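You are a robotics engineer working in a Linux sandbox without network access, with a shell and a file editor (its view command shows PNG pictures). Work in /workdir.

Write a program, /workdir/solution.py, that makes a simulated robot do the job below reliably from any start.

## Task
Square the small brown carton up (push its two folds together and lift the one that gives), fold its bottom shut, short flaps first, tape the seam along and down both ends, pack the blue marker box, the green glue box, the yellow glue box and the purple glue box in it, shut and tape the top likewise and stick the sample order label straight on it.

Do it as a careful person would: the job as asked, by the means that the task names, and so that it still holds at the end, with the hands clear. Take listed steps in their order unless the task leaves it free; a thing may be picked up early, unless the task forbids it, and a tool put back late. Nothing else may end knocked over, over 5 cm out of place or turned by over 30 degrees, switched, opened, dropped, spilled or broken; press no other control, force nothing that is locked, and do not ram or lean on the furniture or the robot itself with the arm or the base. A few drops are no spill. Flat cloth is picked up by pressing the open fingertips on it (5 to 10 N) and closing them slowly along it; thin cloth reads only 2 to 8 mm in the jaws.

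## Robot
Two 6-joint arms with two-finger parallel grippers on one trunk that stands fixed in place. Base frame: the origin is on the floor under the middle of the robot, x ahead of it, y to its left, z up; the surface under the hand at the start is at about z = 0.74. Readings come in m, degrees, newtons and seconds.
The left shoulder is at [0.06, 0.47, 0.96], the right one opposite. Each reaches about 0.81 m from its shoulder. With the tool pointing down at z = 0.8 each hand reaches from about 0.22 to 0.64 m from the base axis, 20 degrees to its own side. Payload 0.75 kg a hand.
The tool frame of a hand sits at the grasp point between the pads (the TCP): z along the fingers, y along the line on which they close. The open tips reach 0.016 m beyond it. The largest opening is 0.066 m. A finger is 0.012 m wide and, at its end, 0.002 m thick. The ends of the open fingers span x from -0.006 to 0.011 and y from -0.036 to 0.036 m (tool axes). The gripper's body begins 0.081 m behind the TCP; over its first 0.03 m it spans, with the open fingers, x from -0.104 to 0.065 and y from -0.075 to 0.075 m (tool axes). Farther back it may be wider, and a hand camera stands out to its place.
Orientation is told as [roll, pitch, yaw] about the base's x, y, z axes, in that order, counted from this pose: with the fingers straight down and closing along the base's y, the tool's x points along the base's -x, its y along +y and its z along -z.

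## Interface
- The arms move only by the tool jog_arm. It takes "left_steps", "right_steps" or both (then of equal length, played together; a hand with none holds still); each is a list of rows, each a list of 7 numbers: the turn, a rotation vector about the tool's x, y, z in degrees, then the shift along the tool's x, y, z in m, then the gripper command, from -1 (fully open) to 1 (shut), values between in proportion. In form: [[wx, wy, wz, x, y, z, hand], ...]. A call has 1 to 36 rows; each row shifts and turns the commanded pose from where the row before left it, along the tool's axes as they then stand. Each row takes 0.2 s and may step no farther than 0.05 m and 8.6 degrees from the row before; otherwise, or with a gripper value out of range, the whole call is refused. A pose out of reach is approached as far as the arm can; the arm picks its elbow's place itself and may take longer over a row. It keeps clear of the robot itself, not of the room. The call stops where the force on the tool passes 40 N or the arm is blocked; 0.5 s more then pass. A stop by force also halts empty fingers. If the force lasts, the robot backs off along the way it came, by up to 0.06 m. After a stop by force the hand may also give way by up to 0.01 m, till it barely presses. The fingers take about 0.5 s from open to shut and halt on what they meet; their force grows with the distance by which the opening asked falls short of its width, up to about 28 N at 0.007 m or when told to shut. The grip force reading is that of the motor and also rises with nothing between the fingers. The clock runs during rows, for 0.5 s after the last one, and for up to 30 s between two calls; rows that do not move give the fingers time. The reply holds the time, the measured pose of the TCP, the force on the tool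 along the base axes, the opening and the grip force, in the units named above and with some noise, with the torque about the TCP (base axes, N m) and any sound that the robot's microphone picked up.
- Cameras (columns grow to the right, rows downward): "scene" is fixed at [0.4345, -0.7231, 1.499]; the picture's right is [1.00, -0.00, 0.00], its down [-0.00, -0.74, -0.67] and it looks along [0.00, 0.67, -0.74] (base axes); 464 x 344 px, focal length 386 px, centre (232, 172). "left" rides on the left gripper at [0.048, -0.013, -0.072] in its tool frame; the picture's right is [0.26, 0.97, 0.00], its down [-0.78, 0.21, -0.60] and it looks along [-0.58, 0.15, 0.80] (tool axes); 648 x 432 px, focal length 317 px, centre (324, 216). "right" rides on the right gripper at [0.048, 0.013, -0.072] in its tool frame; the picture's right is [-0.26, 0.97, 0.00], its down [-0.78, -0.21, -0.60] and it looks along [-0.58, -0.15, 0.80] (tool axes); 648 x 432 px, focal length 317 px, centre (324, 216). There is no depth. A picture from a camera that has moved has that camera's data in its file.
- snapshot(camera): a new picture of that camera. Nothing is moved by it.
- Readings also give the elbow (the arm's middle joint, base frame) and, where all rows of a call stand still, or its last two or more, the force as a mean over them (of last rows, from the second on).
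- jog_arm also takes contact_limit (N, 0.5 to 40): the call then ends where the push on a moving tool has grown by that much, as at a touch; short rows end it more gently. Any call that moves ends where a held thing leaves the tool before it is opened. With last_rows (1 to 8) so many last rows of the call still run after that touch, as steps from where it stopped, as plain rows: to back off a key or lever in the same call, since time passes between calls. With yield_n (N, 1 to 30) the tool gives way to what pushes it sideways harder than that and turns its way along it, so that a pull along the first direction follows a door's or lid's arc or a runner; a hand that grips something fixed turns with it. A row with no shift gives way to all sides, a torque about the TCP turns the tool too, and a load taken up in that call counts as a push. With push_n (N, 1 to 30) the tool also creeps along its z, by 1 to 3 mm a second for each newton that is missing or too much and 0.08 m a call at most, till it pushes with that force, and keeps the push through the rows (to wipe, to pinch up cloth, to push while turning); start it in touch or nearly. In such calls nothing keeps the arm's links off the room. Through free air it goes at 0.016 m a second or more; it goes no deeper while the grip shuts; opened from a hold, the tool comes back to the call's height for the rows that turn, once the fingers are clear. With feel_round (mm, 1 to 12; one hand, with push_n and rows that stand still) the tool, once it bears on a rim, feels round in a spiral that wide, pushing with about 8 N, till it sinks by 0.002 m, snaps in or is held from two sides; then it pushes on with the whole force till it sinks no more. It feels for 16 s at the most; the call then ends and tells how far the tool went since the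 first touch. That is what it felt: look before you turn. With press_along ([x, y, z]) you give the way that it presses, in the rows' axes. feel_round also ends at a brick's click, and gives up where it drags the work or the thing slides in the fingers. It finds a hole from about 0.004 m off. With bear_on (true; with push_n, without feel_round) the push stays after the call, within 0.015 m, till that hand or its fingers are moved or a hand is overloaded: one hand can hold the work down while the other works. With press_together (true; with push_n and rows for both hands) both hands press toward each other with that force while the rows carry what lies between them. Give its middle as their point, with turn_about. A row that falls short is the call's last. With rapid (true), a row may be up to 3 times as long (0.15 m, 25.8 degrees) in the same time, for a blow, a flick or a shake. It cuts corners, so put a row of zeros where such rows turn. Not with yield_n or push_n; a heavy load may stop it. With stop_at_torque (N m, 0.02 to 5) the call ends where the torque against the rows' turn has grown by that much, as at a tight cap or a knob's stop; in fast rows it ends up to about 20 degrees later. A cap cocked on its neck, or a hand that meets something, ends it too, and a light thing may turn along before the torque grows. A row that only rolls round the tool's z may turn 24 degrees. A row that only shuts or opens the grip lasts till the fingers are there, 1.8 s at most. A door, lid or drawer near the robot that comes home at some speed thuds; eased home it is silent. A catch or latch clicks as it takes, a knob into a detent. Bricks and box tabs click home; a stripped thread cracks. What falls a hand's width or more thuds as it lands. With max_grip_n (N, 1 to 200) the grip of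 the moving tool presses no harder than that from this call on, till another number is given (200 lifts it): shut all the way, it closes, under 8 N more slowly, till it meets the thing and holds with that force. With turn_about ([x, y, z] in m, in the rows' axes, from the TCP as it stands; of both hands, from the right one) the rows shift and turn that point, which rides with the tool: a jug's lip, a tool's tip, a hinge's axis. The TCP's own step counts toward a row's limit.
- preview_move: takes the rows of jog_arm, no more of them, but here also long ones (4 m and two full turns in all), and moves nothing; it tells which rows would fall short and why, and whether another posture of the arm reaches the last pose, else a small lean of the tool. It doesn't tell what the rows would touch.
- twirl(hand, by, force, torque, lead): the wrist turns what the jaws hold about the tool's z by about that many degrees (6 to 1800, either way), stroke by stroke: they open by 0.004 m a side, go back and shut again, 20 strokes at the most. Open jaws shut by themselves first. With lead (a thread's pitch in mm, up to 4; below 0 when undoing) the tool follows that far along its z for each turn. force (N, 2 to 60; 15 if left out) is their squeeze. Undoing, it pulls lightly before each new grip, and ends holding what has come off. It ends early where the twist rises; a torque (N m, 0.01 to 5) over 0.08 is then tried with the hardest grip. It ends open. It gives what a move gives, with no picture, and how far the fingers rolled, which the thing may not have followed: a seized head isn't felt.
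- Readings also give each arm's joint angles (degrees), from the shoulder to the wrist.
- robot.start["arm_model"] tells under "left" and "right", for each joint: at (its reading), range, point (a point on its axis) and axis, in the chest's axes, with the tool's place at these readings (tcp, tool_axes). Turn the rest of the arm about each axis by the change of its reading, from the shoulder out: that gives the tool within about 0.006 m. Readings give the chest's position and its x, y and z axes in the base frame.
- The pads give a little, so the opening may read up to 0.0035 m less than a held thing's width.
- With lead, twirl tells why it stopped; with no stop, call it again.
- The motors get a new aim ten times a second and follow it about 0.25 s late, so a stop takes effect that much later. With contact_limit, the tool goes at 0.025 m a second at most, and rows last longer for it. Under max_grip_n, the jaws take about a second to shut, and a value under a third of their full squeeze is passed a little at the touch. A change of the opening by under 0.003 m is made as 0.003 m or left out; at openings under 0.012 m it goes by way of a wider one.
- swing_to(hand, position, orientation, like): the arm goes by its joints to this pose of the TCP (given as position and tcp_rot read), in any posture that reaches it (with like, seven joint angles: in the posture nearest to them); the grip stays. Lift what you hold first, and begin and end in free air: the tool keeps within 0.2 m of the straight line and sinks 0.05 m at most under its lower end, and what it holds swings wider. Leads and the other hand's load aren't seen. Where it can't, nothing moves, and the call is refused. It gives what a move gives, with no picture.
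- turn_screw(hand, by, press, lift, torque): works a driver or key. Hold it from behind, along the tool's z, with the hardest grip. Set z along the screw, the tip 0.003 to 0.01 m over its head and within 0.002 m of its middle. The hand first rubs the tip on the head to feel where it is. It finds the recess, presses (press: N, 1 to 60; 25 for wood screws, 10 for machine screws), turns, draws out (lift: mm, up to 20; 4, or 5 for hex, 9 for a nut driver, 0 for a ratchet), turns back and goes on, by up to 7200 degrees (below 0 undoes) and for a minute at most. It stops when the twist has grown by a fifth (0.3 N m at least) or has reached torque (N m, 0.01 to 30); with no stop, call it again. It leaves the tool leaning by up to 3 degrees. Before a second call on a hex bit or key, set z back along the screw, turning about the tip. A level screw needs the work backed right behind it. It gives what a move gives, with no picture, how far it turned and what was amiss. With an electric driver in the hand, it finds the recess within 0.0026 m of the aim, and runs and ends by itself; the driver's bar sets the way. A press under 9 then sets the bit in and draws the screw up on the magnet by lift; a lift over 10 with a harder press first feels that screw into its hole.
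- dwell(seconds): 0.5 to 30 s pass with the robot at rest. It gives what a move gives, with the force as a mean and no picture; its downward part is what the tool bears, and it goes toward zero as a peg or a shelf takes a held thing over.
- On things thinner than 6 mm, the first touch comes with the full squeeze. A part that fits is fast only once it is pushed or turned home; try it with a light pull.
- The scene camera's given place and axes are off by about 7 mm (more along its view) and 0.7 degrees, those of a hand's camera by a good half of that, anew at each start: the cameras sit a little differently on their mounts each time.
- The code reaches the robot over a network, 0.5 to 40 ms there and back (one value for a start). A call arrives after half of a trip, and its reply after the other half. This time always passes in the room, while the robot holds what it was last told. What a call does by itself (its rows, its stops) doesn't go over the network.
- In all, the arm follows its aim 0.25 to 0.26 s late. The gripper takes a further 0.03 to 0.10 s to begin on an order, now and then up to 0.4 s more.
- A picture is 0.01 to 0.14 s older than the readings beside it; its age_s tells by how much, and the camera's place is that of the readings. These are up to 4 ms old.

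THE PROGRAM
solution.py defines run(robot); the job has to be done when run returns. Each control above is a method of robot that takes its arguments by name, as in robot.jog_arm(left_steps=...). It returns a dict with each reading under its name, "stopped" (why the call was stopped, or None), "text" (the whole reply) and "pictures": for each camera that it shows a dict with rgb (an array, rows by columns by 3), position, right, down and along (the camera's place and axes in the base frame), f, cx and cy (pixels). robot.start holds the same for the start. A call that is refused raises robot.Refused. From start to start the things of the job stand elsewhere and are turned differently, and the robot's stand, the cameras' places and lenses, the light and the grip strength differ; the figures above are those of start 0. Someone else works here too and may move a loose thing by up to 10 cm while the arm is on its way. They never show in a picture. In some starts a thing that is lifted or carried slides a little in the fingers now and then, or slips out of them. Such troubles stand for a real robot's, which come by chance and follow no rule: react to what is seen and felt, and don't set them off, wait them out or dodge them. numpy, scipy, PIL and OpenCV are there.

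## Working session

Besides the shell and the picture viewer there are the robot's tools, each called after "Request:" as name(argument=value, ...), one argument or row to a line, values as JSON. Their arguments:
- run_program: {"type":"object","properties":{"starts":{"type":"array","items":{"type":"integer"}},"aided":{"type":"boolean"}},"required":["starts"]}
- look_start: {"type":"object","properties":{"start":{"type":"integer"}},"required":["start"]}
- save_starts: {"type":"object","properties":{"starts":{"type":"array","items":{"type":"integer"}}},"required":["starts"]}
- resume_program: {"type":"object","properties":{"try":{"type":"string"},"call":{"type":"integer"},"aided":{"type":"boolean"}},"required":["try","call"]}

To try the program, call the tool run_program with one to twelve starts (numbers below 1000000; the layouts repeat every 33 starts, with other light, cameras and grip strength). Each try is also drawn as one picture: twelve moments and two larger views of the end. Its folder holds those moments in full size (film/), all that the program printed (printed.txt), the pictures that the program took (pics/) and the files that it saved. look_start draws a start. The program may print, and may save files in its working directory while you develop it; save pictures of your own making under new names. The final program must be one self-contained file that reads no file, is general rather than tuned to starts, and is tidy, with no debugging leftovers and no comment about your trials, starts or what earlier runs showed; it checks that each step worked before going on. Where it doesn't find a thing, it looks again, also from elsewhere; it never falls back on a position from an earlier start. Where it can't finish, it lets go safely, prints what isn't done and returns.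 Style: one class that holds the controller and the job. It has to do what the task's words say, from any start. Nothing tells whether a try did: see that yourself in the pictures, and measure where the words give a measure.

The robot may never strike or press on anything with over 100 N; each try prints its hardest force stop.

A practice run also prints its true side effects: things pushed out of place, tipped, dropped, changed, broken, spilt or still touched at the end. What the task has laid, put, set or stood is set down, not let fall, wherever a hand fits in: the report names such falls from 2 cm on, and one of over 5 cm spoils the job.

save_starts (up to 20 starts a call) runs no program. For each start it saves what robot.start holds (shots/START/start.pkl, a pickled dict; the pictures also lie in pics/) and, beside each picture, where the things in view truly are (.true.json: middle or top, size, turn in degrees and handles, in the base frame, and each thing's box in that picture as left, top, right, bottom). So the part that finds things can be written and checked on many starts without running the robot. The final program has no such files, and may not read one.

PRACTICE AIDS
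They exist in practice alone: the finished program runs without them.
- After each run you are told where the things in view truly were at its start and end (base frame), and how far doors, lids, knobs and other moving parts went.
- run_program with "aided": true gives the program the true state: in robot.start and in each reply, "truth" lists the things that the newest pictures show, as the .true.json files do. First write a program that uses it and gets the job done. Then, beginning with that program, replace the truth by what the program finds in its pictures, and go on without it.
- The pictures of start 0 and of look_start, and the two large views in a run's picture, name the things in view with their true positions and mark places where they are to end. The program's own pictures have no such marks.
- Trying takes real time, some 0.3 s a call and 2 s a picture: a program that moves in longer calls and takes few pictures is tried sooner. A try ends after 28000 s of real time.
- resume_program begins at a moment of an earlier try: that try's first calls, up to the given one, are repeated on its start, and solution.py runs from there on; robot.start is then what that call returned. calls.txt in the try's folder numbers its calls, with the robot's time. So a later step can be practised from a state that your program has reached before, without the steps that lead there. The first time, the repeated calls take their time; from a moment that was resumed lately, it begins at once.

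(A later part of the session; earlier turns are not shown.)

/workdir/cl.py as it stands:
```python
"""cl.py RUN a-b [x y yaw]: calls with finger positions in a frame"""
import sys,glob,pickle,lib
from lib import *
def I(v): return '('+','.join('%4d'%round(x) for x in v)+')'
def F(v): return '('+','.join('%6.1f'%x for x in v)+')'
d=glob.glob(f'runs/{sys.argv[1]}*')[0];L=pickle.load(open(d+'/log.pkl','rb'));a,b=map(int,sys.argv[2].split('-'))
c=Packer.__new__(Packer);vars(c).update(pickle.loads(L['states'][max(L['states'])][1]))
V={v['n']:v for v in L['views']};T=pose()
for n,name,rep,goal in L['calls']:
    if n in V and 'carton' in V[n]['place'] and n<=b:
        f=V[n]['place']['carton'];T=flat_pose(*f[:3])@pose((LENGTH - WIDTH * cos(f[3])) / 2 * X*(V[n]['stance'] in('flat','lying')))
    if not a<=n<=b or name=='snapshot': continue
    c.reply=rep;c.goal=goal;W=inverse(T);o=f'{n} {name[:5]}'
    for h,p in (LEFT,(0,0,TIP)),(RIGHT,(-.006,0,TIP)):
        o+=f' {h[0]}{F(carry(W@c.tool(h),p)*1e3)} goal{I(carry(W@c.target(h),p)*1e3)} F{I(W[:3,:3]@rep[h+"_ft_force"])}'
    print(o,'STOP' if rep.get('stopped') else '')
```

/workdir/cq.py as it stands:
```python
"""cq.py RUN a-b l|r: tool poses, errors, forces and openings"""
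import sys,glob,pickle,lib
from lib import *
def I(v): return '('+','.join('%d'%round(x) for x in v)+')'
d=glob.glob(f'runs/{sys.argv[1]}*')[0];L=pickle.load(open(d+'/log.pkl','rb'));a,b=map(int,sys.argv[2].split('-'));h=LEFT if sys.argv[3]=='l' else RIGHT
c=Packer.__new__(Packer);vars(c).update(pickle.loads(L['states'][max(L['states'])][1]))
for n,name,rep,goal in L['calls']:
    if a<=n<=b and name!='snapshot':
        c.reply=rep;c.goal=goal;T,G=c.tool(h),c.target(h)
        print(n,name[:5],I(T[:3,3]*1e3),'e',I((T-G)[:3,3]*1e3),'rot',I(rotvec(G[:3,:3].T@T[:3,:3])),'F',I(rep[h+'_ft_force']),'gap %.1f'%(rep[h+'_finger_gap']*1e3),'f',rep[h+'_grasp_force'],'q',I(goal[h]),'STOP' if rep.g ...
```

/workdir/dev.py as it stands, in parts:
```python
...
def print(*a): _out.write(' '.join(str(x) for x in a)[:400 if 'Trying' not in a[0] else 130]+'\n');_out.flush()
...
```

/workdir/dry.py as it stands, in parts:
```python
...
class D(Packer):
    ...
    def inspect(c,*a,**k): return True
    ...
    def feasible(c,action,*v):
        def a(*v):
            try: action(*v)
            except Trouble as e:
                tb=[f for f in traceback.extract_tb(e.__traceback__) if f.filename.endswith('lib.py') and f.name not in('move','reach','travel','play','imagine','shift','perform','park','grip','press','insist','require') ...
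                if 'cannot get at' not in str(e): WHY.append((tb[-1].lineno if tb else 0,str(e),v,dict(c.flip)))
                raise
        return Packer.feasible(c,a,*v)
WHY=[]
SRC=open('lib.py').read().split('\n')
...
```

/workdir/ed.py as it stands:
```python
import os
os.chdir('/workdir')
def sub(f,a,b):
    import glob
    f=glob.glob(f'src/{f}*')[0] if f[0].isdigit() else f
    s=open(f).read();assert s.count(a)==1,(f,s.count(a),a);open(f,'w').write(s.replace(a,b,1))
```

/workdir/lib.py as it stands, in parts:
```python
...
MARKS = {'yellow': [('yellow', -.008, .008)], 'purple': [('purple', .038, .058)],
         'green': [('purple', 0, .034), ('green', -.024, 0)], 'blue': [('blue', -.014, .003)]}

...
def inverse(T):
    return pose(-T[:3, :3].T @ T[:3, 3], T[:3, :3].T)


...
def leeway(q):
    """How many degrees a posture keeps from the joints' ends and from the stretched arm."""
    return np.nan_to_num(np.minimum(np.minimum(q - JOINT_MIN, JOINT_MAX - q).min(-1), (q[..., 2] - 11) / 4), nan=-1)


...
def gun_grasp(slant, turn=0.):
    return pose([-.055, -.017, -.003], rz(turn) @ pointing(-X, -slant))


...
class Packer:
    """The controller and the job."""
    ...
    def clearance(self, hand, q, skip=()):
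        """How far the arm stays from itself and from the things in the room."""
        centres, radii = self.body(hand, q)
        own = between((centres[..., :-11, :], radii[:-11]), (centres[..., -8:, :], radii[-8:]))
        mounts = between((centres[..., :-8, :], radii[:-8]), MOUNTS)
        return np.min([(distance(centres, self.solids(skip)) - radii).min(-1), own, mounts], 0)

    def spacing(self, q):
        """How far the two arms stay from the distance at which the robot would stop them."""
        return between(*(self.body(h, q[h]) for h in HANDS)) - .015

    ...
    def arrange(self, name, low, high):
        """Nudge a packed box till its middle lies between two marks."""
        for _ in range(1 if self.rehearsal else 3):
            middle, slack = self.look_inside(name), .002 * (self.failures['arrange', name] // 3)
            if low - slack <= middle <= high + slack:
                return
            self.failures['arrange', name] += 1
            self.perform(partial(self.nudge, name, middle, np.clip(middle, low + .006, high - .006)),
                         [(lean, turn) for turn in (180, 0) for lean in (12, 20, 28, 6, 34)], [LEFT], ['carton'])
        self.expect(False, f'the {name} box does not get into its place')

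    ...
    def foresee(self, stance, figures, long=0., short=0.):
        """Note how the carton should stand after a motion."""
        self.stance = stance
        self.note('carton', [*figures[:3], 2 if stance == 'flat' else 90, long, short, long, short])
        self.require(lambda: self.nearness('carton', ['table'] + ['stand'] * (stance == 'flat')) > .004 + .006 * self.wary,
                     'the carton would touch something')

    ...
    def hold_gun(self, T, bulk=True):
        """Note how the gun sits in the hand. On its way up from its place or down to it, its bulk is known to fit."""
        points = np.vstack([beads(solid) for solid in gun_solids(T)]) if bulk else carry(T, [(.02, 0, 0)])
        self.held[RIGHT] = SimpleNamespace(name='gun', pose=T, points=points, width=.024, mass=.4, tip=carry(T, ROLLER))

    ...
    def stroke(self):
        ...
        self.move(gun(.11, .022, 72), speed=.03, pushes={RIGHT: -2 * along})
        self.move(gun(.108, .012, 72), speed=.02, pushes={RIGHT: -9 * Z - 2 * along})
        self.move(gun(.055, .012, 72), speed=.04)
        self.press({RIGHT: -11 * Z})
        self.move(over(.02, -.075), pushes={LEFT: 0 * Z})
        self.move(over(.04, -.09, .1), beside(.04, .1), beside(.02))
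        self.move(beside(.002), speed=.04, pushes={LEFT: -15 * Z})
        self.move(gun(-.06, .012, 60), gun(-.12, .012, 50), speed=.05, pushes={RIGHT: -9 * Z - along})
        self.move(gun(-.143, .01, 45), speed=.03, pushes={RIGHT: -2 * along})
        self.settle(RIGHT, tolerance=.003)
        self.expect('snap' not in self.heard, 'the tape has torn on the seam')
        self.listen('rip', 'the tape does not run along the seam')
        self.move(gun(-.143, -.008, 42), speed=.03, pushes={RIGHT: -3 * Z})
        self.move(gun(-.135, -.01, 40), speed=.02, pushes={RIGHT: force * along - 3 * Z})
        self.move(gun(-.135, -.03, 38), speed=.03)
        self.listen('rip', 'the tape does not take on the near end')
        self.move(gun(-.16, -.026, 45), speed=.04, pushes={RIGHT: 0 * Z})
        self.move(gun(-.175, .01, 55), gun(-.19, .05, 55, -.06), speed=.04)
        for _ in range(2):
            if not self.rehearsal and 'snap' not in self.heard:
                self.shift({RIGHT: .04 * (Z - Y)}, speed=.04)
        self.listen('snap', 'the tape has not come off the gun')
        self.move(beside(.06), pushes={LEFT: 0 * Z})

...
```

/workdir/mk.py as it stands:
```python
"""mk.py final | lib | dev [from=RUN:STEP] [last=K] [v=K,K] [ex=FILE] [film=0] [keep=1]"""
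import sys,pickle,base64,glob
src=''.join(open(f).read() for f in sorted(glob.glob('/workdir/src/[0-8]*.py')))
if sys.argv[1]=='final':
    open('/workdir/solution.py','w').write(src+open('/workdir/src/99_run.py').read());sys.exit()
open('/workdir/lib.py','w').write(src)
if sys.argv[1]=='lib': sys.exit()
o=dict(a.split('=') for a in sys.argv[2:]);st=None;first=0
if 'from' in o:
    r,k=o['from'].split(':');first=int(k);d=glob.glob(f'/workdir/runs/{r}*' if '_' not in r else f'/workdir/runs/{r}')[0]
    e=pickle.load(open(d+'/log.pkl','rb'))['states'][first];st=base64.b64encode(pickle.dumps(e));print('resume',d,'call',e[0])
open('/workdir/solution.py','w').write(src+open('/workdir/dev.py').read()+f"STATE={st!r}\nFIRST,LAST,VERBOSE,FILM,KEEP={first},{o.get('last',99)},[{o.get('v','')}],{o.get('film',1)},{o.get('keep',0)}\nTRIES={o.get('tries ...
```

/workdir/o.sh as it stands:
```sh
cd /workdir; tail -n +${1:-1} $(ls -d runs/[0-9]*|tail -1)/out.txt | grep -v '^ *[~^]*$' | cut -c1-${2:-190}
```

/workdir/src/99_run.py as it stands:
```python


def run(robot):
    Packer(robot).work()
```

Request:
run_program(
  starts=[119,137,131,159],
  aided=true,
)

```text
start 119: the program ran to its end; ended at 1165 s after 622 calls; force stops 0; side effects: none; picture: runs/114_start119/film.png
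truly, at the start (base frame, m): small brown carton middle [0.376, 0.113, 0.742], turned -89.0 degrees; blue marker box middle [0.53, 0.312, 0.76], turned -22.0 degrees; small brown carton inside top [0.331, 0.112, 0.828], turned -89.0 degrees; green glue box middle [0.513, 0.431, 0.761], turned -23.0 degrees; yellow glue box middle [0.481, 0.542, 0.754], turned -37.0 degrees; purple glue box middle [0.292, 0.341, 0.754], turned 33.0 degrees; sample order label middle [0.365, -0.249, 0.815], turned -93.0 degrees; small brown carton back wall middle [0.379, -0.057, 0.752], turned to 178.0 degrees (shut 90.0, open 0.0); small brown carton back bottom flap middle [0.285, -0.059, 0.752], turned to 0.0 degrees (shut 90.0, open 0.0); small brown carton back top flap middle [0.473, -0.055, 0.752], turned to 0.0 degrees (shut 90.0, open 0.0); small brown carton front bottom flap middle [0.282, 0.111, 0.742], turned to 0.0 degrees (shut 90.0, open 0.0); small brown carton left wall middle [0.375, 0.148, 0.749], turned to 2.0 degrees (shut 90.0, open 0.0); small brown carton left bottom flap middle [0.285, 0.146, 0.749], turned to 0.0 degrees (shut 90.0, open 0.0); small brown carton front top flap middle [0.47, 0.115, 0.742], turned to 0.0 degrees (shut 90.0, open 0.0); small brown carton left top flap middle [0.465, 0.15, 0.749], turned to 0.0 degrees (shut 90.0, open 0.0); label feeder middle [0.391, -0.251, 0.777], turned -93.0 degrees
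truly, at the end (base frame, m): small brown carton middle [0.337, -0.125, 0.792], turned 158.0 degrees; sample order label middle [0.351, -0.083, 0.844], turned -112.0 degrees; blue tape gun middle [0.428, -0.404, 0.769], turned -5.0 degrees; label feeder middle [0.391, -0.251, 0.777], turned -93.0 degrees; small brown carton front top flap middle [0.354, -0.085, 0.842], turned to 90.8 degrees (shut 90.0, open 0.0)
truly, parts that move: small brown carton back wall turns from 90 (shut) to 0 (open) degrees: 178 at the start, 48.2 to 178 on the way, 91.3 at the end; small brown carton back bottom flap turns from 90 (shut) to 0 (open) degrees: 0 at the start, -0.8 to 90.8 on the way, 90.2 at the end; small brown carton back top flap turns from 90 (shut) to 0 (open) degrees: 0 at the start, -43.4 to 90.8 on the way, 90.7 at the end; small brown carton front bottom flap turns from 90 (shut) to 0 (open) degrees: 0 at the start, -1.4 to 90.8 on the way, 90.2 at the end; small brown carton left wall turns from 90 (shut) to 0 (open) degrees: 2 at the start, 2 to 131.8 on the way, 88.7 at the end; small brown carton left bottom flap turns from 90 (shut) to 0 (open) degrees: 0 at the start, -0.3 to 172 on the way, 89.9 at the end; small brown carton front top flap turns from 90 (shut) to 0 (open) degrees: 0 at the start, -39.6 to 90.8 on the way, 90.8 at the end; small brown carton left top flap turns from 90 (shut) to 0 (open) degrees: 0 at the start, -39.5 to 172 on the way, 104.1 at the end

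start 137: the program ran to its end; ended at 1276 s after 667 calls; force stops 0; side effects: none; picture: runs/114_start137/film.png
truly, at the start (base frame, m): blue marker box middle [0.618, 0.383, 0.76], turned 100.0 degrees; small brown carton inside top [0.301, 0.062, 0.828], turned -75.0 degrees; green glue box middle [0.552, 0.028, 0.761], turned -62.0 degrees; yellow glue box middle [0.323, 0.302, 0.754], turned -103.0 degrees; purple glue box middle [0.266, 0.462, 0.754], turned 16.0 degrees; sample order label middle [0.385, -0.283, 0.815], turned -86.0 degrees; small brown carton back wall middle [0.387, -0.091, 0.752], turned to 178.0 degrees (shut 90.0, open 0.0); small brown carton back bottom flap middle [0.297, -0.115, 0.752], turned to 0.0 degrees (shut 90.0, open 0.0); small brown carton back top flap middle [0.478, -0.067, 0.752], turned to 0.0 degrees (shut 90.0, open 0.0); small brown carton front bottom flap middle [0.254, 0.049, 0.742], turned to 0.0 degrees (shut 90.0, open 0.0); small brown carton left wall middle [0.335, 0.107, 0.749], turned to 2.0 degrees (shut 90.0, open 0.0); small brown carton left top flap middle [0.422, 0.13, 0.749], turned to 0.0 degrees (shut 90.0, open 0.0); small brown carton left bottom flap middle [0.248, 0.084, 0.749], turned to 0.0 degrees (shut 90.0, open 0.0); small brown carton front top flap middle [0.435, 0.097, 0.742], turned to 0.0 degrees (shut 90.0, open 0.0); label feeder middle [0.411, -0.281, 0.777], turned -86.0 degrees
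truly, at the end (base frame, m): small brown carton middle [0.329, -0.12, 0.792], turned 157.0 degrees; sample order label middle [0.346, -0.079, 0.845], turned -113.0 degrees; label feeder middle [0.411, -0.281, 0.777], turned -86.0 degrees; blue tape gun middle [0.488, -0.477, 0.769], turned 17.0 degrees; small brown carton front top flap middle [0.346, -0.08, 0.843], turned to 90.6 degrees (shut 90.0, open 0.0)
truly, parts that move: small brown carton back wall turns from 90 (shut) to 0 (open) degrees: 178 at the start, 47.1 to 178 on the way, 92.1 at the end; small brown carton back bottom flap turns from 90 (shut) to 0 (open) degrees: 0 at the start, 0 to 90.6 on the way, 90.2 at the end; small brown carton back top flap turns from 90 (shut) to 0 (open) degrees: 0 at the start, -39.4 to 90.6 on the way, 90.5 at the end; small brown carton front bottom flap turns from 90 (shut) to 0 (open) degrees: 0 at the start, -1.4 to 90.7 on the way, 90.2 at the end; small brown carton left wall turns from 90 (shut) to 0 (open) degrees: 2 at the start, 2 to 132.9 on the way, 87.9 at the end; small brown carton left top flap turns from 90 (shut) to 0 (open) degrees: 0 at the start, -41.1 to 172 on the way, 103.5 at the end; small brown carton left bottom flap turns from 90 (shut) to 0 (open) degrees: 0 at the start, -0.4 to 172 on the way, 89.9 at the end; small brown carton front top flap turns from 90 (shut) to 0 (open) degrees: 0 at the start, -41.1 to 90.6 on the way, 90.6 at the end

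start 131: the program ran to its end; ended at 1132 s after 604 calls; force stops 0; side effects: none; picture: runs/114_start131/film.png
truly, at the start (base frame, m): small brown carton middle [0.465, 0.05, 0.742], turned -123.0 degrees; blue marker box middle [0.56, 0.259, 0.76], turned 176.0 degrees; green glue box middle [0.536, 0.349, 0.761], turned 33.0 degrees; yellow glue box middle [0.324, 0.27, 0.754], turned -43.0 degrees; purple glue box middle [0.405, 0.47, 0.754], turned 44.0 degrees; sample order label middle [0.561, -0.294, 0.815], turned -91.0 degrees; small brown carton back wall middle [0.373, -0.093, 0.752], turned to 178.0 degrees (shut 90.0, open 0.0); small brown carton back bottom flap middle [0.294, -0.042, 0.752], turned to 0.0 degrees (shut 90.0, open 0.0); small brown carton back top flap middle [0.451, -0.144, 0.752], turned to 0.0 degrees (shut 90.0, open 0.0); small brown carton front bottom flap middle [0.386, 0.1, 0.742], turned to 0.0 degrees (shut 90.0, open 0.0); small brown carton left wall middle [0.484, 0.079, 0.749], turned to 2.0 degrees (shut 90.0, open 0.0); small brown carton left bottom flap middle [0.408, 0.128, 0.749], turned to 0.0 degrees (shut 90.0, open 0.0); small brown carton front top flap middle [0.543, -0.001, 0.742], turned to 0.0 degrees (shut 90.0, open 0.0); small brown carton left top flap middle [0.559, 0.03, 0.749], turned to 0.0 degrees (shut 90.0, open 0.0); label feeder middle [0.587, -0.295, 0.777], turned -91.0 degrees; leaflet middle [0.786, 0.082, 0.873], turned -87.0 degrees
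truly, at the end (base frame, m): small brown carton middle [0.318, -0.116, 0.792], turned 157.0 degrees; sample order label middle [0.335, -0.074, 0.845], turned -112.0 degrees; blue tape gun middle [0.473, -0.491, 0.769], turned 16.0 degrees; label feeder middle [0.587, -0.295, 0.777], turned -91.0 degrees; small brown carton front top flap middle [0.335, -0.076, 0.843], turned to 90.6 degrees (shut 90.0, open 0.0)
truly, parts that move: small brown carton back wall turns from 90 (shut) to 0 (open) degrees: 178 at the start, 46.9 to 178 on the way, 91.9 at the end; small brown carton back bottom flap turns from 90 (shut) to 0 (open) degrees: 0 at the start, 0 to 90.6 on the way, 90.2 at the end; small brown carton back top flap turns from 90 (shut) to 0 (open) degrees: 0 at the start, -44 to 90.6 on the way, 90.5 at the end; small brown carton front bottom flap turns from 90 (shut) to 0 (open) degrees: 0 at the start, -1.2 to 90.6 on the way, 90.2 at the end; small brown carton left wall turns from 90 (shut) to 0 (open) degrees: 2 at the start, 2 to 133.1 on the way, 88.1 at the end; small brown carton left bottom flap turns from 90 (shut) to 0 (open) degrees: 0 at the start, 0 to 172 on the way, 89.9 at the end; small brown carton front top flap turns from 90 (shut) to 0 (open) degrees: 0 at the start, -37.2 to 90.6 on the way, 90.6 at the end; small brown carton left top flap turns from 90 (shut) to 0 (open) degrees: 0 at the start, -39.9 to 172 on the way, 104 at the end

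start 159: the program ran to its end; ended at 1064 s after 578 calls; force stops 0; side effects: none; picture: runs/114_start159/film.png
truly, at the start (base frame, m): small brown carton middle [0.441, -0.056, 0.742], turned -115.0 degrees; blue marker box middle [0.435, 0.393, 0.76], turned -24.0 degrees; small brown carton inside top [0.401, -0.037, 0.828], turned -115.0 degrees; green glue box middle [0.545, 0.193, 0.761], turned 57.0 degrees; yellow glue box middle [0.437, 0.17, 0.754], turned 111.0 degrees; purple glue box middle [0.268, 0.224, 0.754], turned -177.0 degrees; sample order label middle [0.488, -0.4, 0.815], turned -92.0 degrees; small brown carton left bottom flap middle [0.374, 0.014, 0.749], turned to 0.0 degrees (shut 90.0, open 0.0); small brown carton back bottom flap middle [0.284, -0.17, 0.752], turned to 0.0 degrees (shut 90.0, open 0.0); small brown carton front bottom flap middle [0.356, -0.016, 0.742], turned to 0.0 degrees (shut 90.0, open 0.0); small brown carton back wall middle [0.369, -0.21, 0.752], turned to 178.0 degrees (shut 90.0, open 0.0); small brown carton left wall middle [0.456, -0.024, 0.749], turned to 2.0 degrees (shut 90.0, open 0.0); small brown carton back top flap middle [0.454, -0.249, 0.752], turned to 0.0 degrees (shut 90.0, open 0.0); small brown carton front top flap middle [0.526, -0.095, 0.742], turned to 0.0 degrees (shut 90.0, open 0.0); small brown carton left top flap middle [0.537, -0.062, 0.749], turned to 0.0 degrees (shut 90.0, open 0.0)
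truly, at the end (base frame, m): small brown carton middle [0.324, -0.118, 0.792], turned 159.0 degrees; sample order label middle [0.338, -0.074, 0.845], turned -110.0 degrees; label feeder middle [0.514, -0.401, 0.777], turned -92.0 degrees; blue tape gun middle [0.417, -0.581, 0.769], turned 21.0 degrees; small brown carton front top flap middle [0.34, -0.077, 0.843], turned to 90.6 degrees (shut 90.0, open 0.0)
truly, parts that move: small brown carton left bottom flap turns from 90 (shut) to 0 (open) degrees: 0 at the start, -0.2 to 172 on the way, 89.9 at the end; small brown carton back bottom flap turns from 90 (shut) to 0 (open) degrees: 0 at the start, -1.2 to 90.7 on the way, 90.2 at the end; small brown carton front bottom flap turns from 90 (shut) to 0 (open) degrees: 0 at the start, -1.5 to 90.7 on the way, 90.2 at the end; small brown carton back wall turns from 90 (shut) to 0 (open) degrees: 178 at the start, 46.3 to 178 on the way, 91.7 at the end; small brown carton left wall turns from 90 (shut) to 0 (open) degrees: 2 at the start, 2 to 133.7 on the way, 88.3 at the end; small brown carton back top flap turns from 90 (shut) to 0 (open) degrees: 0 at the start, -42.2 to 90.7 on the way, 90.6 at the end; small brown carton front top flap turns from 90 (shut) to 0 (open) degrees: 0 at the start, -39.6 to 90.7 on the way, 90.6 at the end; small brown carton left top flap turns from 90 (shut) to 0 (open) degrees: 0 at the start, -38.6 to 172 on the way, 103.5 at the end
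```

```bash
cd /workdir && python3 rs.py
```

```text
## 114_start119
  far follow 7 roller(139,1,-34)
== 12 pack the green box n352 t653
  ! the purple box does not get into its place  nudge [12, 180] [0]
  ! the purple box does not get into its place  nudge [12, 180] [0]
  inside b=-12 y(-4,58,21,0,0) p(33,-29,21,-89,0) g(-14,-25,25,-88,0) b(-12,-7,66,-89,0) 
  far follow 3 roller(136,-4,-33)
  label (-2,-2,0) 0.99 80 
The carton is packed, taped and labelled. 
time 1164.6 calls 622 
## 114_start131
  far follow 0 roller(133,-3,-36)
== 12 pack the green box n341 t624
  ! the purple box does not get into its place  nudge [12, 180] [0]
  ! the purple box does not get into its place  nudge [12, 180] [0]
  inside b=-13 y(3,58,21,0,0) p(34,-25,21,-88,0) g(-14,-31,25,-88,0) b(-13,-8,66,-90,0) 
  far follow 0 roller(131,0,-36)
== 17 put the gun back n538 t1013
  see 547 gun NOT (471,-491,17) moved(0,0,0) err(-2,0,1) 0.67 107 0.66 105 upright 5 
  label (2,-1,0) 0.99 84 
The carton is packed, taped and labelled. 
time 1132.1 calls 604 
## 114_start137
  far follow 5 roller(137,-1,-33)
== 6 tape the bottom n166 t309
  ! the tape does not take on the near end  stroke [] [0, 0]
  far follow 8 roller(136,-3,-35)
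== 7 put the gun down n270 t520
  see 279 gun NOT (480,-473,18) moved(0,0,0) err(-5,2,1) 0.62 93 0.62 93 upended 5 
== 12 pack the green box n379 t731
  ! the purple box does not get into its place  nudge [12, 180] [0]
  inside b=-8 y(1,59,21,0,0) p(34,-27,21,-88,0) g(-14,-26,25,-88,0) b(-10,-8,66,89,0) 
  far follow 5 roller(133,-3,-31)
== 16 tape the top n492 t945
  ! the tape does not take on the near end  stroke [] [0, 0]
  far follow 12 roller(135,-2,-32)
== 17 put the gun back n599 t1154
  see 608 gun NOT (480,-473,18) moved(0,0,0) err(-8,4,1) 0.63 97 0.63 94 upright 5 
  label (2,-1,0) 0.99 88 
The carton is packed, taped and labelled. 
time 1275.6 calls 667 
## 114_start159
  far follow 5 roller(133,6,-37)
== 12 pack the green box n350 t620
  ! the purple box does not get into its place  nudge [12, 180] [0]
  inside b=-2 y(-1,58,22,0,0) p(33,-29,21,-88,0) g(-14,-28,25,-88,0) b(-3,-6,66,-89,0) 
  far follow 7 roller(130,6,-37)
  label (-1,0,0) 0.99 85 
The carton is packed, taped and labelled. 
time 1064.4 calls 578 
```

```bash
cd /workdir && for r in 119 131 137 159; do sed -n '/^== 12/,/^== 13/p' runs/114_start$r/out.txt | grep -E 'inside|nudge' | sed 's/ y([^)]*)//; s/  do nudge//; s/  inside//' | tr '\n' ' ' | cut -c1-700; echo; done; python3 cl.py 114_start119 368-388 | cut -c1-76; sed -n '/^== 6/,/^== 7/p' runs/114_start137/out.txt | cut -c1-170
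```

```text
 p=47 p(48,-28,22,-88,0) g(-13,-26,25,-90,0)  [20, 180] [0]  p=36 p(34,-29,21,-90,0) g(-14,-25,25,-90,0)  [12, 180] [0]  p=36 p(34,-28,21,-88,0) g(-14,-26,25,-88,0)  [12, 180] [0]  p=38 p(34,-27,21,-89,0) g(-14,-25,25,-89,0)  [12, 180] [0]  p=37 p(33,-28,21,-88,0) g(-14,-25,25,-88,0)  [12, 180] [0]  p=36 p(33,-28,21,-89,0) g(-15,-25,25,-89,0)  [12, 180] [0]  p=38 p(33,-27,21,-89,0) g(-15,-25,25,-89,0)  [12, 180] [0]  p=37 p(33,-28,21,-88,0) g(-14,-25,25,-88,0)  g=-14 p(33,-28,21,-88,0) g(-14,-25,25,-88,0) 

 p=44 p(44,-25,21,-87,0) g(-14,-31,25,-88,0)  [12, 180] [0]  p=37 p(33,-25,21,-88,0) g(-14,-31,25,-88,0)  [12, 180] [0]  p=35 p(33,-24,21,-88,0) g(-14,-30,25,-88,0)  [12, 180] [0]  p=37 p(33,-25,21,-88,0) g(-15,-31,25,-88,0)  [12, 180] [0]  p=38 p(33,-25,21,-88,0) g(-14,-30,25,-88,0)  [12, 180] [0]  p=38 p(33,-24,21,-88,0) g(-14,-30,25,-88,0)  [12, 180] [0]  p=37 p(34,-25,21,-88,0) g(-14,-31,25,-88,0)  g=-13 p(34,-25,21,-88,0) g(-14,-31,25,-88,0) 

 p=42 p(44,-29,21,-89,0) g(-13,-27,25,-89,0)  [12, 180] [0]  p=36 p(34,-27,21,-89,0) g(-13,-27,25,-89,0)  [12, 180] [0]  p=35 p(34,-27,21,-88,0) g(-14,-26,25,-88,0)  [12, 180] [0]  p=37 p(34,-28,21,-88,0) g(-14,-27,25,-88,0)  [12, 180] [0]  p=35 p(34,-27,21,-88,0) g(-14,-26,25,-88,0)  g=-15 p(34,-27,21,-88,0) g(-14,-26,25,-88,0) 

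 p=44 p(46,-30,22,-90,0) g(-11,-28,25,-89,0)  [20, 180] [0]  p=37 p(35,-29,21,-89,0) g(-14,-28,25,-89,0)  [12, 180] [0]  p=34 p(33,-30,21,-88,0) g(-14,-28,25,-88,0)  [12, 180] [0]  p=33 p(33,-29,21,-88,0) g(-14,-28,25,-88,0)  g=-17 p(33,-29,21,-88,0) g(-14,-28,25,-88,0) 

369 jog_a l( -11.7, -33.2,  82.0) goal( -11, -32,  81) F(   1,   0,   2) r( 
370 jog_a l( -12.0, -33.4,  78.9) goal( -11, -32,  81) F(  -2,   1,   0) r( 
371 jog_a l( -10.7, -32.3,  79.2) goal( -11, -32,  81) F(   1,  -1,  -3) r( 
372 jog_a l( -10.8, -32.2,  79.0) goal( -11, -32,  81) F(   1,  -1,  -3) r( 
373 jog_a l( -11.0, -33.0,  33.3) goal( -11, -32,  31) F(   1,   0,   0) r( 
374 jog_a l( -13.0, -32.1,  31.0) goal( -11, -32,  31) F(  -6,   3,   2) r( 
375 jog_a l(  -9.6,  -7.9, 246.9) goal(  -8,  -7, 248) F(   1,   0,  -4) r( 
376 jog_a l( -35.6,   5.5, 335.5) goal( -34,   6, 335) F(   0,   0,  -3) r( 
378 jog_a l(  30.8,  -7.6, 243.6) goal(  30,  -8, 240) F(  -7,   4,  -1) r( 
379 jog_a l(  98.7,  -7.9,  67.5) goal( 100,  -8,  63) F(  -7,   4,   2) r( 
380 jog_a l( 100.5,  -6.8,  26.4) goal( 100,  -8,  23) F(   1,   0,   2) r( 
381 jog_a l(  70.2,  -6.0,  22.2) goal(  70,  -8,  23) F(   9,  -5,  -2) r( 
382 jog_a l(  29.2,  -7.7, 238.7) goal(  30,  -8, 240) F(   0,   0,  -3) r( 
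383 jog_a l( -35.8,   9.8, 335.7) goal( -35,  10, 335) F(   5,  -3,   3) r( 
385 jog_a l(  20.3, -12.2, 243.4) goal(  21, -10, 240) F(  -8,   4,  -2) r( 
386 jog_a l(  80.0, -10.4,  66.6) goal(  82, -11,  63) F(  -8,   3,   2) r( 
387 jog_a l(  81.6, -10.3,  28.1) goal(  82, -11,  23) F(   2,  -1,   1) r( 
388 jog_a l(  61.0, -10.3,  21.2) goal(  62, -11,  23) F(  10,  -4,  -2) r( 
== 6 tape the bottom n166 t309
  do action [50, 0] [0]
  conf 169 gun (0,1,0) 245 59
  conf 173 gun (1,1,0) 161 141
  do show_gun [20] [0]
  inspect 184 (-1,0,-1,1,0,0) 0.78 173 true roller(-2,-4,-2) centre(-2,-3,0)
  do stroke [] [0, 0]
  conf 188 carton (0,-1,-2) 62 3
    196 heard: rip
[198] follow 5 R(485,-82,1096) e(-4,3,2) F(14,4,-2) g23| roller(137,-1,-33) model(119,3,-32) B(336,-128,876) y-19 t90 BB90 FB91 LB104 LW88 RB101 
    199 heard: rip
    203 heard: rip, rip
    208 heard: rip, rip, rip, rip
Trying to tape the bottom: the tape does not take on the near end
    221 heard: snap
  see 224 carton  (367,-47,-19,89,88,100,87,100) moved(1,-2,0) err(0,2,0) 0.99 206
  do show_gun [20] [0]
  inspect 231 (4,0,1,-3,-3,1) 0.76 175 true roller(-2,-6,3) centre(-2,-3,-2)
  do stroke [] [0, 0]
  conf 235 carton (-1,0,-1) 74 4
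    245 heard: rip
[247] follow 8 R(483,-77,1098) e(-5,5,1) F(13,5,0) g22| roller(136,-3,-35) model(112,5,-33) B(336,-129,876) y-19 t90 BB90 FB91 LB104 LW88 RB101 
    248 heard: rip
    251 heard: rip
    252 heard: rip
    257 heard: rip, rip, rip, rip, rip
    260 heard: rip
    261 heard: rip
    263 heard: snap
  see 268 carton  (366,-46,-19,89,88,100,87,100) moved(-1,1,0) err(-1,3,0) 0.98 199
[270] end B(336,-130,876) y-19 t90 BB90 FB90 LB104 LW88 RB101 
== 7 put the gun down n270 t520
```

```bash
cd /workdir && cat t_tq.py | head -30; python3 cq.py 114_start137 207-222 r | cut -c1-110; python3 cq.py 114_start137 256-264 r | cut -c1-110;  sed -n '/^== 16/,/^== 17/p' runs/114_start137/out.txt | cut -c1-150
```

```text
"""per tape stroke: give along u, gap, force along u at each call"""
import sys,glob,pickle,lib,re
from lib import *
for r in sys.argv[1:]:
  for d in sorted(glob.glob(f'runs/{r}*')):
    try: L=pickle.load(open(d+'/log.pkl','rb'));txt=open(d+'/out.txt').read()
    except Exception: continue
    if not L['states']: continue
    c=Packer.__new__(Packer);vars(c).update(pickle.loads(L['states'][max(L['states'])][1]))
    H={int(n):s.count('rip')*'r'+'S'*('snap' in s) for n,s in re.findall(r'(\d+) heard: (.*)',txt)}
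    C={n:(name,rep,goal) for n,name,rep,goal in L['calls']}
    for v in L['views']:
        if v['hand']=='scene' and v['step'] in(6,16) and v['held'][RIGHT] and v['tool'][RIGHT][1,3]>-.25 and C.get(v['n']-1,[0])[0]=='snapshot':
            R=rz(v['place']['carton'][2]);o='';g0=None
            for n in range(v['n']+4,v['n']+40):
                if n not in C or C[n][0]!='jog_arm': break
                c.reply,c.goal=C[n][1:];e=R.T@(c.tool(RIGHT)-c.target(RIGHT))[:3,3]*1e3;g=c.opening(RIGHT)*1e3
                if g0 is None: g0=g;o+='f%.0f'%c.reply['right_grasp_force']
                if abs(g-g0)>.35 and abs(e[0])>abs(e[2])+1: o+=f' {e[0]:.0f}/{g-g0:.1f}{H.get(n,"")}'
                elif n in H: o+=' '+H[n]
                if 'S' in H.get(n,''): break
            print(d[5:8]+d[14:],v['step'],o)
207 jog_a (390,-52,1139) e (-3,-1,1) rot (0,0,0) F (3,3,3) gap 21.7 f 24.6 q (52,10,71,-2,61,-26) 
208 jog_a (159,30,1111) e (-1,1,-2) rot (0,0,0) F (2,-6,0) gap 22.0 f 25.2 q (94,12,79,-48,71,18) 
209 jog_a (121,42,1099) e (-3,0,-2) rot (-1,0,1) F (2,-7,-7) gap 21.7 f 25.3 q (100,16,76,-54,76,22) 
210 jog_a (124,42,1101) e (0,1,-1) rot (0,0,0) F (1,-4,-5) gap 21.7 f 25.2 q (100,16,76,-54,76,22) 
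211 jog_a (116,43,1072) e (0,-1,-5) rot (-1,0,0) F (0,0,-2) gap 21.7 f 24.8 q (102,18,79,-57,75,26) 
212 jog_a (123,42,1069) e (4,-1,-2) rot (0,1,-1) F (-4,2,-2) gap 22.0 f 24.6 q (102,19,81,-59,75,27) 
213 jog_a (122,41,1044) e (8,-4,-2) rot (0,1,-1) F (-3,2,-1) gap 22.8 f 25.2 q (103,21,83,-62,75,31) 
214 jog_a (122,41,1044) e (8,-4,-3) rot (1,1,-2) F (-3,2,-2) gap 22.8 f 25.3 q (103,21,83,-62,75,31) 
215 jog_a (115,44,1042) e (1,-1,-4) rot (0,0,-1) F (0,1,-2) gap 22.8 f 25.3 q (103,21,83,-62,75,31) 
216 jog_a (114,44,1042) e (0,-1,-5) rot (0,0,-1) F (0,0,-4) gap 22.8 f 24.8 q (103,21,83,-62,75,31) 
217 jog_a (114,44,1041) e (0,-1,-5) rot (0,0,-1) F (0,-1,-3) gap 22.8 f 25.0 q (103,21,83,-62,75,31) 
218 jog_a (99,38,1066) e (0,1,-6) rot (0,0,-1) F (0,-1,-8) gap 22.8 f 24.8 q (105,19,81,-61,78,28) 
219 jog_a (98,37,1107) e (0,0,-4) rot (0,0,-1) F (1,1,-8) gap 22.8 f 24.7 q (105,18,74,-59,82,22) 
220 jog_a (98,38,1150) e (0,0,-2) rot (0,0,-1) F (2,-7,-8) gap 22.8 f 24.6 q (105,18,66,-59,86,15) 
221 jog_a (354,-116,1133) e (2,1,-5) rot (0,0,0) F (3,7,-3) gap 22.8 f 25.0 q (67,7,77,-42,84,12) 
222 jog_a (393,-390,1140) e (3,0,-2) rot (0,0,0) F (6,2,-1) gap 22.4 f 25.1 q (13,-13,90,0,88,13) 
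256 jog_a (392,-48,1141) e (-2,1,0) rot (0,0,1) F (3,3,5) gap 21.7 f 25.0 q (53,11,69,-7,63,-24) 
257 jog_a (159,29,1112) e (0,0,-4) rot (-1,1,1) F (2,-6,-3) gap 21.7 f 24.8 q (95,14,76,-50,75,17) 
258 jog_a (121,42,1104) e (-2,1,0) rot (-1,0,1) F (3,-7,-6) gap 21.7 f 25.1 q (101,18,73,-55,80,20) 
259 jog_a (115,43,1076) e (0,0,-3) rot (-1,0,1) F (0,0,-2) gap 21.7 f 25.1 q (102,20,76,-59,80,24) 
260 jog_a (122,42,1071) e (4,-1,-3) rot (0,1,0) F (-5,1,-3) gap 23.2 f 24.5 q (102,21,78,-60,79,25) 
261 jog_a (118,44,1046) e (6,-1,-2) rot (0,1,0) F (-6,3,-1) gap 23.2 f 24.7 q (103,23,80,-63,79,29) 
262 jog_a (111,48,1063) e (4,2,-5) rot (0,1,-1) F (0,1,-6) gap 23.2 f 25.3 q (103,21,77,-56,78,26) 
263 jog_a (89,-9,1159) e (2,1,-2) rot (0,0,0) F (-1,9,0) gap 23.2 f 25.3 q (105,8,73,-47,86,19) 
264 jog_a (89,-10,1159) e (1,1,-2) rot (0,0,0) F (-1,8,-1) gap 23.2 f 25.0 q (105,8,73,-47,86,19) 
== 16 tape the top n492 t945
  do action [50, 0] [0]
  conf 495 gun (0,0,1) 251 56
  conf 500 gun (1,1,0) 161 126
  do show_gun [20] [0]
  inspect 512 (2,0,-2,0,-2,0) 0.81 191 true roller(-2,-2,6) centre(-2,-2,-1)
  do stroke [] [0, 0]
  conf 516 carton (0,0,-1) 66 3
    525 heard: rip
[528] follow 5 R(492,-82,1014) e(-4,6,4) F(12,3,-3) g22| roller(133,-3,-31) model(119,7,-30) B(340,-131,792) y159 t90 BT91 FT91 LT104 RB90 RT104 
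    529 heard: rip
    533 heard: rip
    534 heard: rip, rip
    539 heard: rip, rip, rip, rip
Trying to tape the top: the tape does not take on the near end
    551 heard: snap
  see 553 carton  (371,-48,-21,90,87,100,87,100) moved(-1,0,0) err(1,1,1) 0.99 178
  do show_gun [20] [0]
  inspect 560 (1,1,3,-3,1,1) 0.81 188 true roller(-1,-3,3) centre(-1,-2,-1)
  do stroke [] [0, 0]
  conf 564 carton (0,0,0) 79 0
    574 heard: rip
[576] follow 12 R(483,-80,1015) e(-5,6,3) F(12,4,-4) g22| roller(135,-2,-32) model(110,5,-31) B(341,-131,792) y158 t90 BT91 FT91 LT104 LW88 RT104 
    577 heard: rip
    581 heard: rip
    582 heard: rip
    587 heard: rip, rip, rip, rip, rip
    590 heard: rip
    591 heard: rip
    593 heard: snap
  see 597 carton  (373,-48,-20,90,86,100,87,100) moved(1,0,0) err(1,1,1) 0.99 174
[599] end B(343,-131,792) y159 t90 BT91 FT90 LT104 LW88 RT104 
== 17 put the gun back n599 t1154
```

```bash
cd /workdir && python3 t_tq.py 106 110 112 114; python3 - <<'E'
from ed import *
sub('00',"[('purple', 0, .034), ('green', -.024, 0)]","[('purple', .02, .039), ('green', -.024, 0)]")
sub('40',"np.clip(middle, low + .006, high - .006)","(low + high) / 2")
E
cat > ex/n2.py <<'E'
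# log the roller at every move of the stroke
VERBOSE=[6,16]
E
python3 mk.py dev from=114_start137:6 last=6 ex=ex/n2.py tries=1
```

```text
106127 6 f33 -6/0.6
106127 6 f33 r r r r rrrr r 5/1.2r 6/1.6r S
106127 16 f33
106127 16 f33 -7/0.6
106127 16 f33 -9/0.6 -8/0.9 -9/0.9
106127 16 f33 -10/0.9 -8/0.9 -8/0.9
106127 16 f33 -12/0.6 -9/0.9 -8/1.2 -9/1.2
106127 16 f33 -13/0.6 -10/0.9 -7/0.9 -8/0.9
106128 6 f33 r r r rr rrrr r 7/0.7r S
106129 6 f28 -9/0.9 -6/1.0 -5/1.0 -5/1.0
106129 6 f28 -10/1.0 -6/1.0 -6/1.0
106129 6 f28 -11/1.1 -6/1.1 -6/1.1
106129 6 f28 -13/1.2 -8/1.2 -6/1.3 -6/1.4
106129 6 f28 -14/1.2 -8/1.5 -6/1.5 -6/1.6
106130 6 f31 r -6/0.5r r rr rrrr r 8/1.0r S
106130 16 f31 r r r r rr rrrr 5/1.2r 5/1.2r S
resume /workdir/runs/114_start137 call 166
```

Request:
resume_program(
  try="114_start137",
  call=166,
  aided=true,
)

```text
start 137: the program ran to its end; ended at 467 s after 101 calls; force stops 0; side effects: none; picture: runs/115_start137/film.png
truly, at the start (base frame, m): blue marker box middle [0.618, 0.383, 0.76], turned 100.0 degrees; small brown carton inside top [0.301, 0.062, 0.828], turned -75.0 degrees; green glue box middle [0.552, 0.028, 0.761], turned -62.0 degrees; yellow glue box middle [0.323, 0.302, 0.754], turned -103.0 degrees; purple glue box middle [0.266, 0.462, 0.754], turned 16.0 degrees; sample order label middle [0.385, -0.283, 0.815], turned -86.0 degrees; small brown carton back wall middle [0.387, -0.091, 0.752], turned to 178.0 degrees (shut 90.0, open 0.0); small brown carton back bottom flap middle [0.297, -0.115, 0.752], turned to 0.0 degrees (shut 90.0, open 0.0); small brown carton back top flap middle [0.478, -0.067, 0.752], turned to 0.0 degrees (shut 90.0, open 0.0); small brown carton front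 bottom flap middle [0.254, 0.049, 0.742], turned to 0.0 degrees (shut 90.0, open 0.0); small brown carton left wall middle [0.335, 0.107, 0.749], turned to 2.0 degrees (shut 90.0, open 0.0); small brown carton left top flap middle [0.422, 0.13, 0.749], turned to 0.0 degrees (shut 90.0, open 0.0); small brown carton left bottom flap middle [0.248, 0.084, 0.749], turned to 0.0 degrees (shut 90.0, open 0.0); small brown carton front top flap middle [0.435, 0.097, 0.742], turned to 0.0 degrees (shut 90.0, open 0.0); label feeder middle [0.411, -0.281, 0.777], turned -86.0 degrees
truly, at the end (base frame, m): small brown carton middle [0.335, -0.13, 0.876], turned -20.0 degrees; blue marker box middle [0.618, 0.383, 0.76], turned 100.0 degrees; small brown carton inside top [0.364, -0.048, 0.921], turned -20.0 degrees; green glue box middle [0.401, 0.557, 0.761], turned -90.0 degrees; yellow glue box middle [0.304, 0.558, 0.754], turned 179.0 degrees; purple glue box middle [0.266, 0.462, 0.754], turned 16.0 degrees; sample order label middle [0.385, -0.283, 0.815], turned -86.0 degrees; small brown carton front bottom flap middle [0.35, -0.089, 0.927], turned to 90.6 degrees (shut 90.0, open 0.0); label feeder middle [0.411, -0.281, 0.777], turned -86.0 degrees; small brown carton right bottom flap middle [0.442, -0.074, 0.915], turned to 101.3 degrees (shut 90.0, open 0.0); blue tape gun middle [0.481, -0.474, 0.769], turned 17.0 degrees; small brown carton back bottom flap middle [0.384, -0.009, 0.927], turned to 90.6 degrees (shut 90.0, open 0.0); small brown carton left bottom flap middle [0.291, -0.023, 0.913], turned to 104.3 degrees (shut 90.0, open 0.0); small brown carton back wall middle [0.398, 0.032, 0.876], turned to 91.8 degrees (shut 90.0, open 0.0); small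 brown carton front top flap middle [0.336, -0.129, 0.783], turned to 1.6 degrees (shut 90.0, open 0.0)
truly, parts that move: small brown carton back wall turns from 90 (shut) to 0 (open) degrees: 178 at the start, 47.1 to 178 on the way, 91.8 at the end; small brown carton back bottom flap turns from 90 (shut) to 0 (open) degrees: 0 at the start, 0 to 90.6 on the way, 90.6 at the end; small brown carton back top flap turns from 90 (shut) to 0 (open) degrees: 0 at the start, -0.5 to 2.2 on the way, 0.2 at the end; small brown carton front bottom flap turns from 90 (shut) to 0 (open) degrees: 0 at the start, -1.4 to 90.7 on the way, 90.6 at the end; small brown carton left wall turns from 90 (shut) to 0 (open) degrees: 2 at the start, 2 to 132.9 on the way, 88.2 at the end; small brown carton left top flap turns from 90 (shut) to 0 (open) degrees: 0 at the start, 0 to 0 on the way, 0 at the end; small brown carton left bottom flap turns from 90 (shut) to 0 (open) degrees: 0 at the start, -0.4 to 172 on the way, 104.3 at the end; small brown carton front top flap turns from 90 (shut) to 0 (open) degrees: 0 at the start, -0.2 to 3.8 on the way, 1.6 at the end
```

```bash
cd /workdir && ./o.sh | grep -E 'roller|heard|Try' | sed 's/L([^|]*| //; s/ B(.*//' | cut -c1-150
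```

```text
[182]  R(435,-507,857) e(2,0,-3) F(0,-1,-9) g22| roller(389,-329,-86) model(392,-323,-86)
  inspect 189 (-1,0,-1,1,-1,0) 0.77 178 true roller(-1,-4,0) centre(-1,-3,-1)
[200]  R(511,-87,1085) e(2,3,-9) F(10,6,-1) g22| roller(150,-4,-44) model(149,1,-43)
[203]  R(496,-87,1093) e(2,-2,-1) F(10,5,0) g22| roller(138,-9,-36) model(138,-1,-35)
    204 heard: rip
[206]  R(488,-81,1095) e(-5,4,1) F(12,3,-2) g22| roller(137,-3,-34) model(121,4,-33)
[207] follow 2 R(488,-81,1095) e(-5,4,1) F(12,3,-2) g22| roller(137,-3,-34) model(121,4,-33)
    208 heard: rip
[209]  R(475,-75,1121) e(-5,6,-2) F(4,-1,-8) g22| roller(138,-1,-7) model(118,5,-7)
[211]  R(468,-75,1148) e(3,0,1) F(7,7,1) g22| roller(136,-3,20) model(134,3,23)
[214]  R(442,-65,1142) e(-3,4,-5) F(7,7,1) g22| roller(105,-5,14) model(101,1,16)
    215 heard: rip
[216]  R(439,-66,1139) e(-5,2,1) F(5,4,7) g22| roller(103,-4,10) model(99,1,13)
    217 heard: rip, rip
[218]  R(392,-50,1139) e(-1,0,1) F(6,5,6) g22| roller(54,-5,10) model(51,1,13)
    226 heard: rip, rip, rip, rip
[227]  R(160,31,1111) e(0,2,-2) F(0,-6,1) g22| roller(-116,-2,10) model(-123,1,9)
[229]  R(122,42,1099) e(-2,0,-3) F(1,-7,-5) g22| roller(-144,-5,3) model(-148,-1,5)
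[232]  R(116,45,1074) e(-1,0,-3) F(1,1,-1) g22| roller(-142,-5,-14) model(-145,-1,-12)
[234]  R(123,43,1069) e(4,-1,-2) F(-4,3,-2) g22| roller(-135,-5,-21) model(-129,-2,-10)
[236]  R(123,44,1045) e(9,-2,-2) F(-2,2,-2) g23| roller(-136,-4,-45) model(-124,-3,-29)
Trying to tape the bottom: the tape does not take on the near end
[244]  R(100,43,1067) e(1,4,-5) F(1,0,-8) g23| roller(-159,-9,-25) model(-147,-8,-9)
[246]  R(100,41,1108) e(1,2,-4) F(0,0,-8) g23| roller(-157,-11,18) model(-146,-10,32)
[248]  R(100,40,1150) e(1,1,-2) F(2,-8,-7) g23| roller(-157,-11,60) model(-147,-10,74)
    251 heard: snap
[256]  R(431,-506,799) e(-2,1,-1) F(-3,-1,-1) g22| roller(388,-325,-146) model(386,-325,-146)
[258]  R(434,-505,767) e(2,2,1) F(-5,1,9) g22| roller(392,-325,-161) model(389,-322,-175)
```

```bash
cd /workdir && cat > t_st.py <<'E'
import dry,re,lib,inspect,textwrap
from dry import *
src=textwrap.dedent(inspect.getsource(Packer.stroke))
class E(D):
    def imagine(c,paths,gaps):
        D.imagine(c,paths,gaps)
        if RIGHT in paths:
            q=np.array(paths[RIGHT]);LOG.append((leeway(q).min(),np.abs(q[:,4]).min(),c.clearance(RIGHT,q,['carton','table']).min(),c.spacing({LEFT:c.goal[LEFT],RIGHT:q}).min(),q[-1]))
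LOG=[]
for d in 0,8,14,20,26:
    s=src.replace('.01, 45)','.01, 45-%d*.7)'%d).replace('-.008, 42)','-.008, 42-%d)'%d).replace('-.01, 40)','-.01, 40-%d)'%d).replace('-.03, 38)','-.03, 38-%d)'%d).replace('-.026, 45)','-.026, 45-%d)'%d)
    g=dict(vars(lib));exec(s,g);E.stroke=g['stroke']
    for stance in 'upended','upright':
      for pl in (.37,-.05,-20),(.385,-.05,-20):
        c=E(18);c.world={k:v for k,v in c.world.items() if k in('table','stand')};c.foresee(stance,np.array(pl),52,100);c.touching=['carton'];c.hold_gun(inverse(gun_grasp(54)));c.gap[RIGHT]=0
        c.flip={LEFT:0,RIGHT:0};WHY.clear();LOG.clear();ok=c.feasible(c.stroke);A=np.array([l[:4] for l in LOG[-7:]])
        print(d,stance,pl[0],ok,A.min(0),LOG[-3][4].round(),[(SRC[w[0]-1].strip()[:30],w[1]) for w in WHY])
E
python3 mk.py lib; python3 t_st.py
```

```text
0 upended 0.37 True [14.9  57.41  0.06  0.01] [103.  22.  81. -62.  75.  32.] []
0 upended 0.385 True [14.71 57.28  0.06  0.01] [101.  21.  82. -62.  73.  31.] []
0 upright 0.37 True [18.54 41.86  0.01  0.01] [103.  28.  89. -66.  69.  45.] []
0 upright 0.385 True [18.67 41.79  0.02  0.01] [101.  27.  90. -67.  67.  44.] []
8 upended 0.37 True [14.9  57.41  0.06  0.01] [106.  28.  80. -68.  80.  33.] []
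8 upended 0.385 True [14.71 57.28  0.07  0.01] [104.  27.  81. -69.  78.  33.] []
8 upright 0.37 True [18.34 41.86  0.    0.01] [106.  34.  86. -71.  75.  46.] []
8 upright 0.385 True [18.63 41.79  0.01  0.01] [104.  34.  87. -72.  73.  46.] []
14 upended 0.37 True [14.9  57.41  0.06  0.01] [108.  32.  79. -72.  83.  34.] []
14 upended 0.385 True [14.71 57.28  0.07  0.01] [106.  31.  80. -73.  81.  34.] []
14 upright 0.37 False [17.89 41.86  0.01  0.01] [107.  35.  83. -71.  78.  42.] [('', "the right arm would touch something {'stand': (0.0, -52)}")]
14 upright 0.385 True [17.97 41.79  0.01  0.01] [106.  39.  84. -75.  78.  46.] []
20 upended 0.37 True [14.9  57.41  0.06  0.01] [109.  37.  78. -76.  86.  35.] []
20 upended 0.385 True [14.71 57.28  0.06  0.01] [108.  36.  79. -77.  84.  35.] []
20 upright 0.37 False [17.24 41.86  0.    0.01] [109.  40.  80. -74.  82.  42.] [('', "the right arm would touch something {'stand': (0.0, -52)}")]
20 upright 0.385 True [17.24 41.79  0.01  0.01] [108.  44.  82. -78.  82.  46.] []
26 upended 0.37 True [14.9  57.41  0.06  0.01] [111.  41.  76. -80.  89.  35.] []
26 upended 0.385 True [14.71 57.28  0.06  0.01] [109.  40.  78. -80.  87.  36.] []
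26 upright 0.37 False [16.53 41.86  0.01  0.01] [108.  34.  81. -71.  80.  40.] [('', "the right arm would touch something {'stand': (-0.014, -16)}")]
26 upright 0.385 False [16.84 41.79  0.02  0.01] [106.  33.  83. -72.  78.  40.] [('', "the right arm would touch something {'stand': (-0.014, -16)}")]
```

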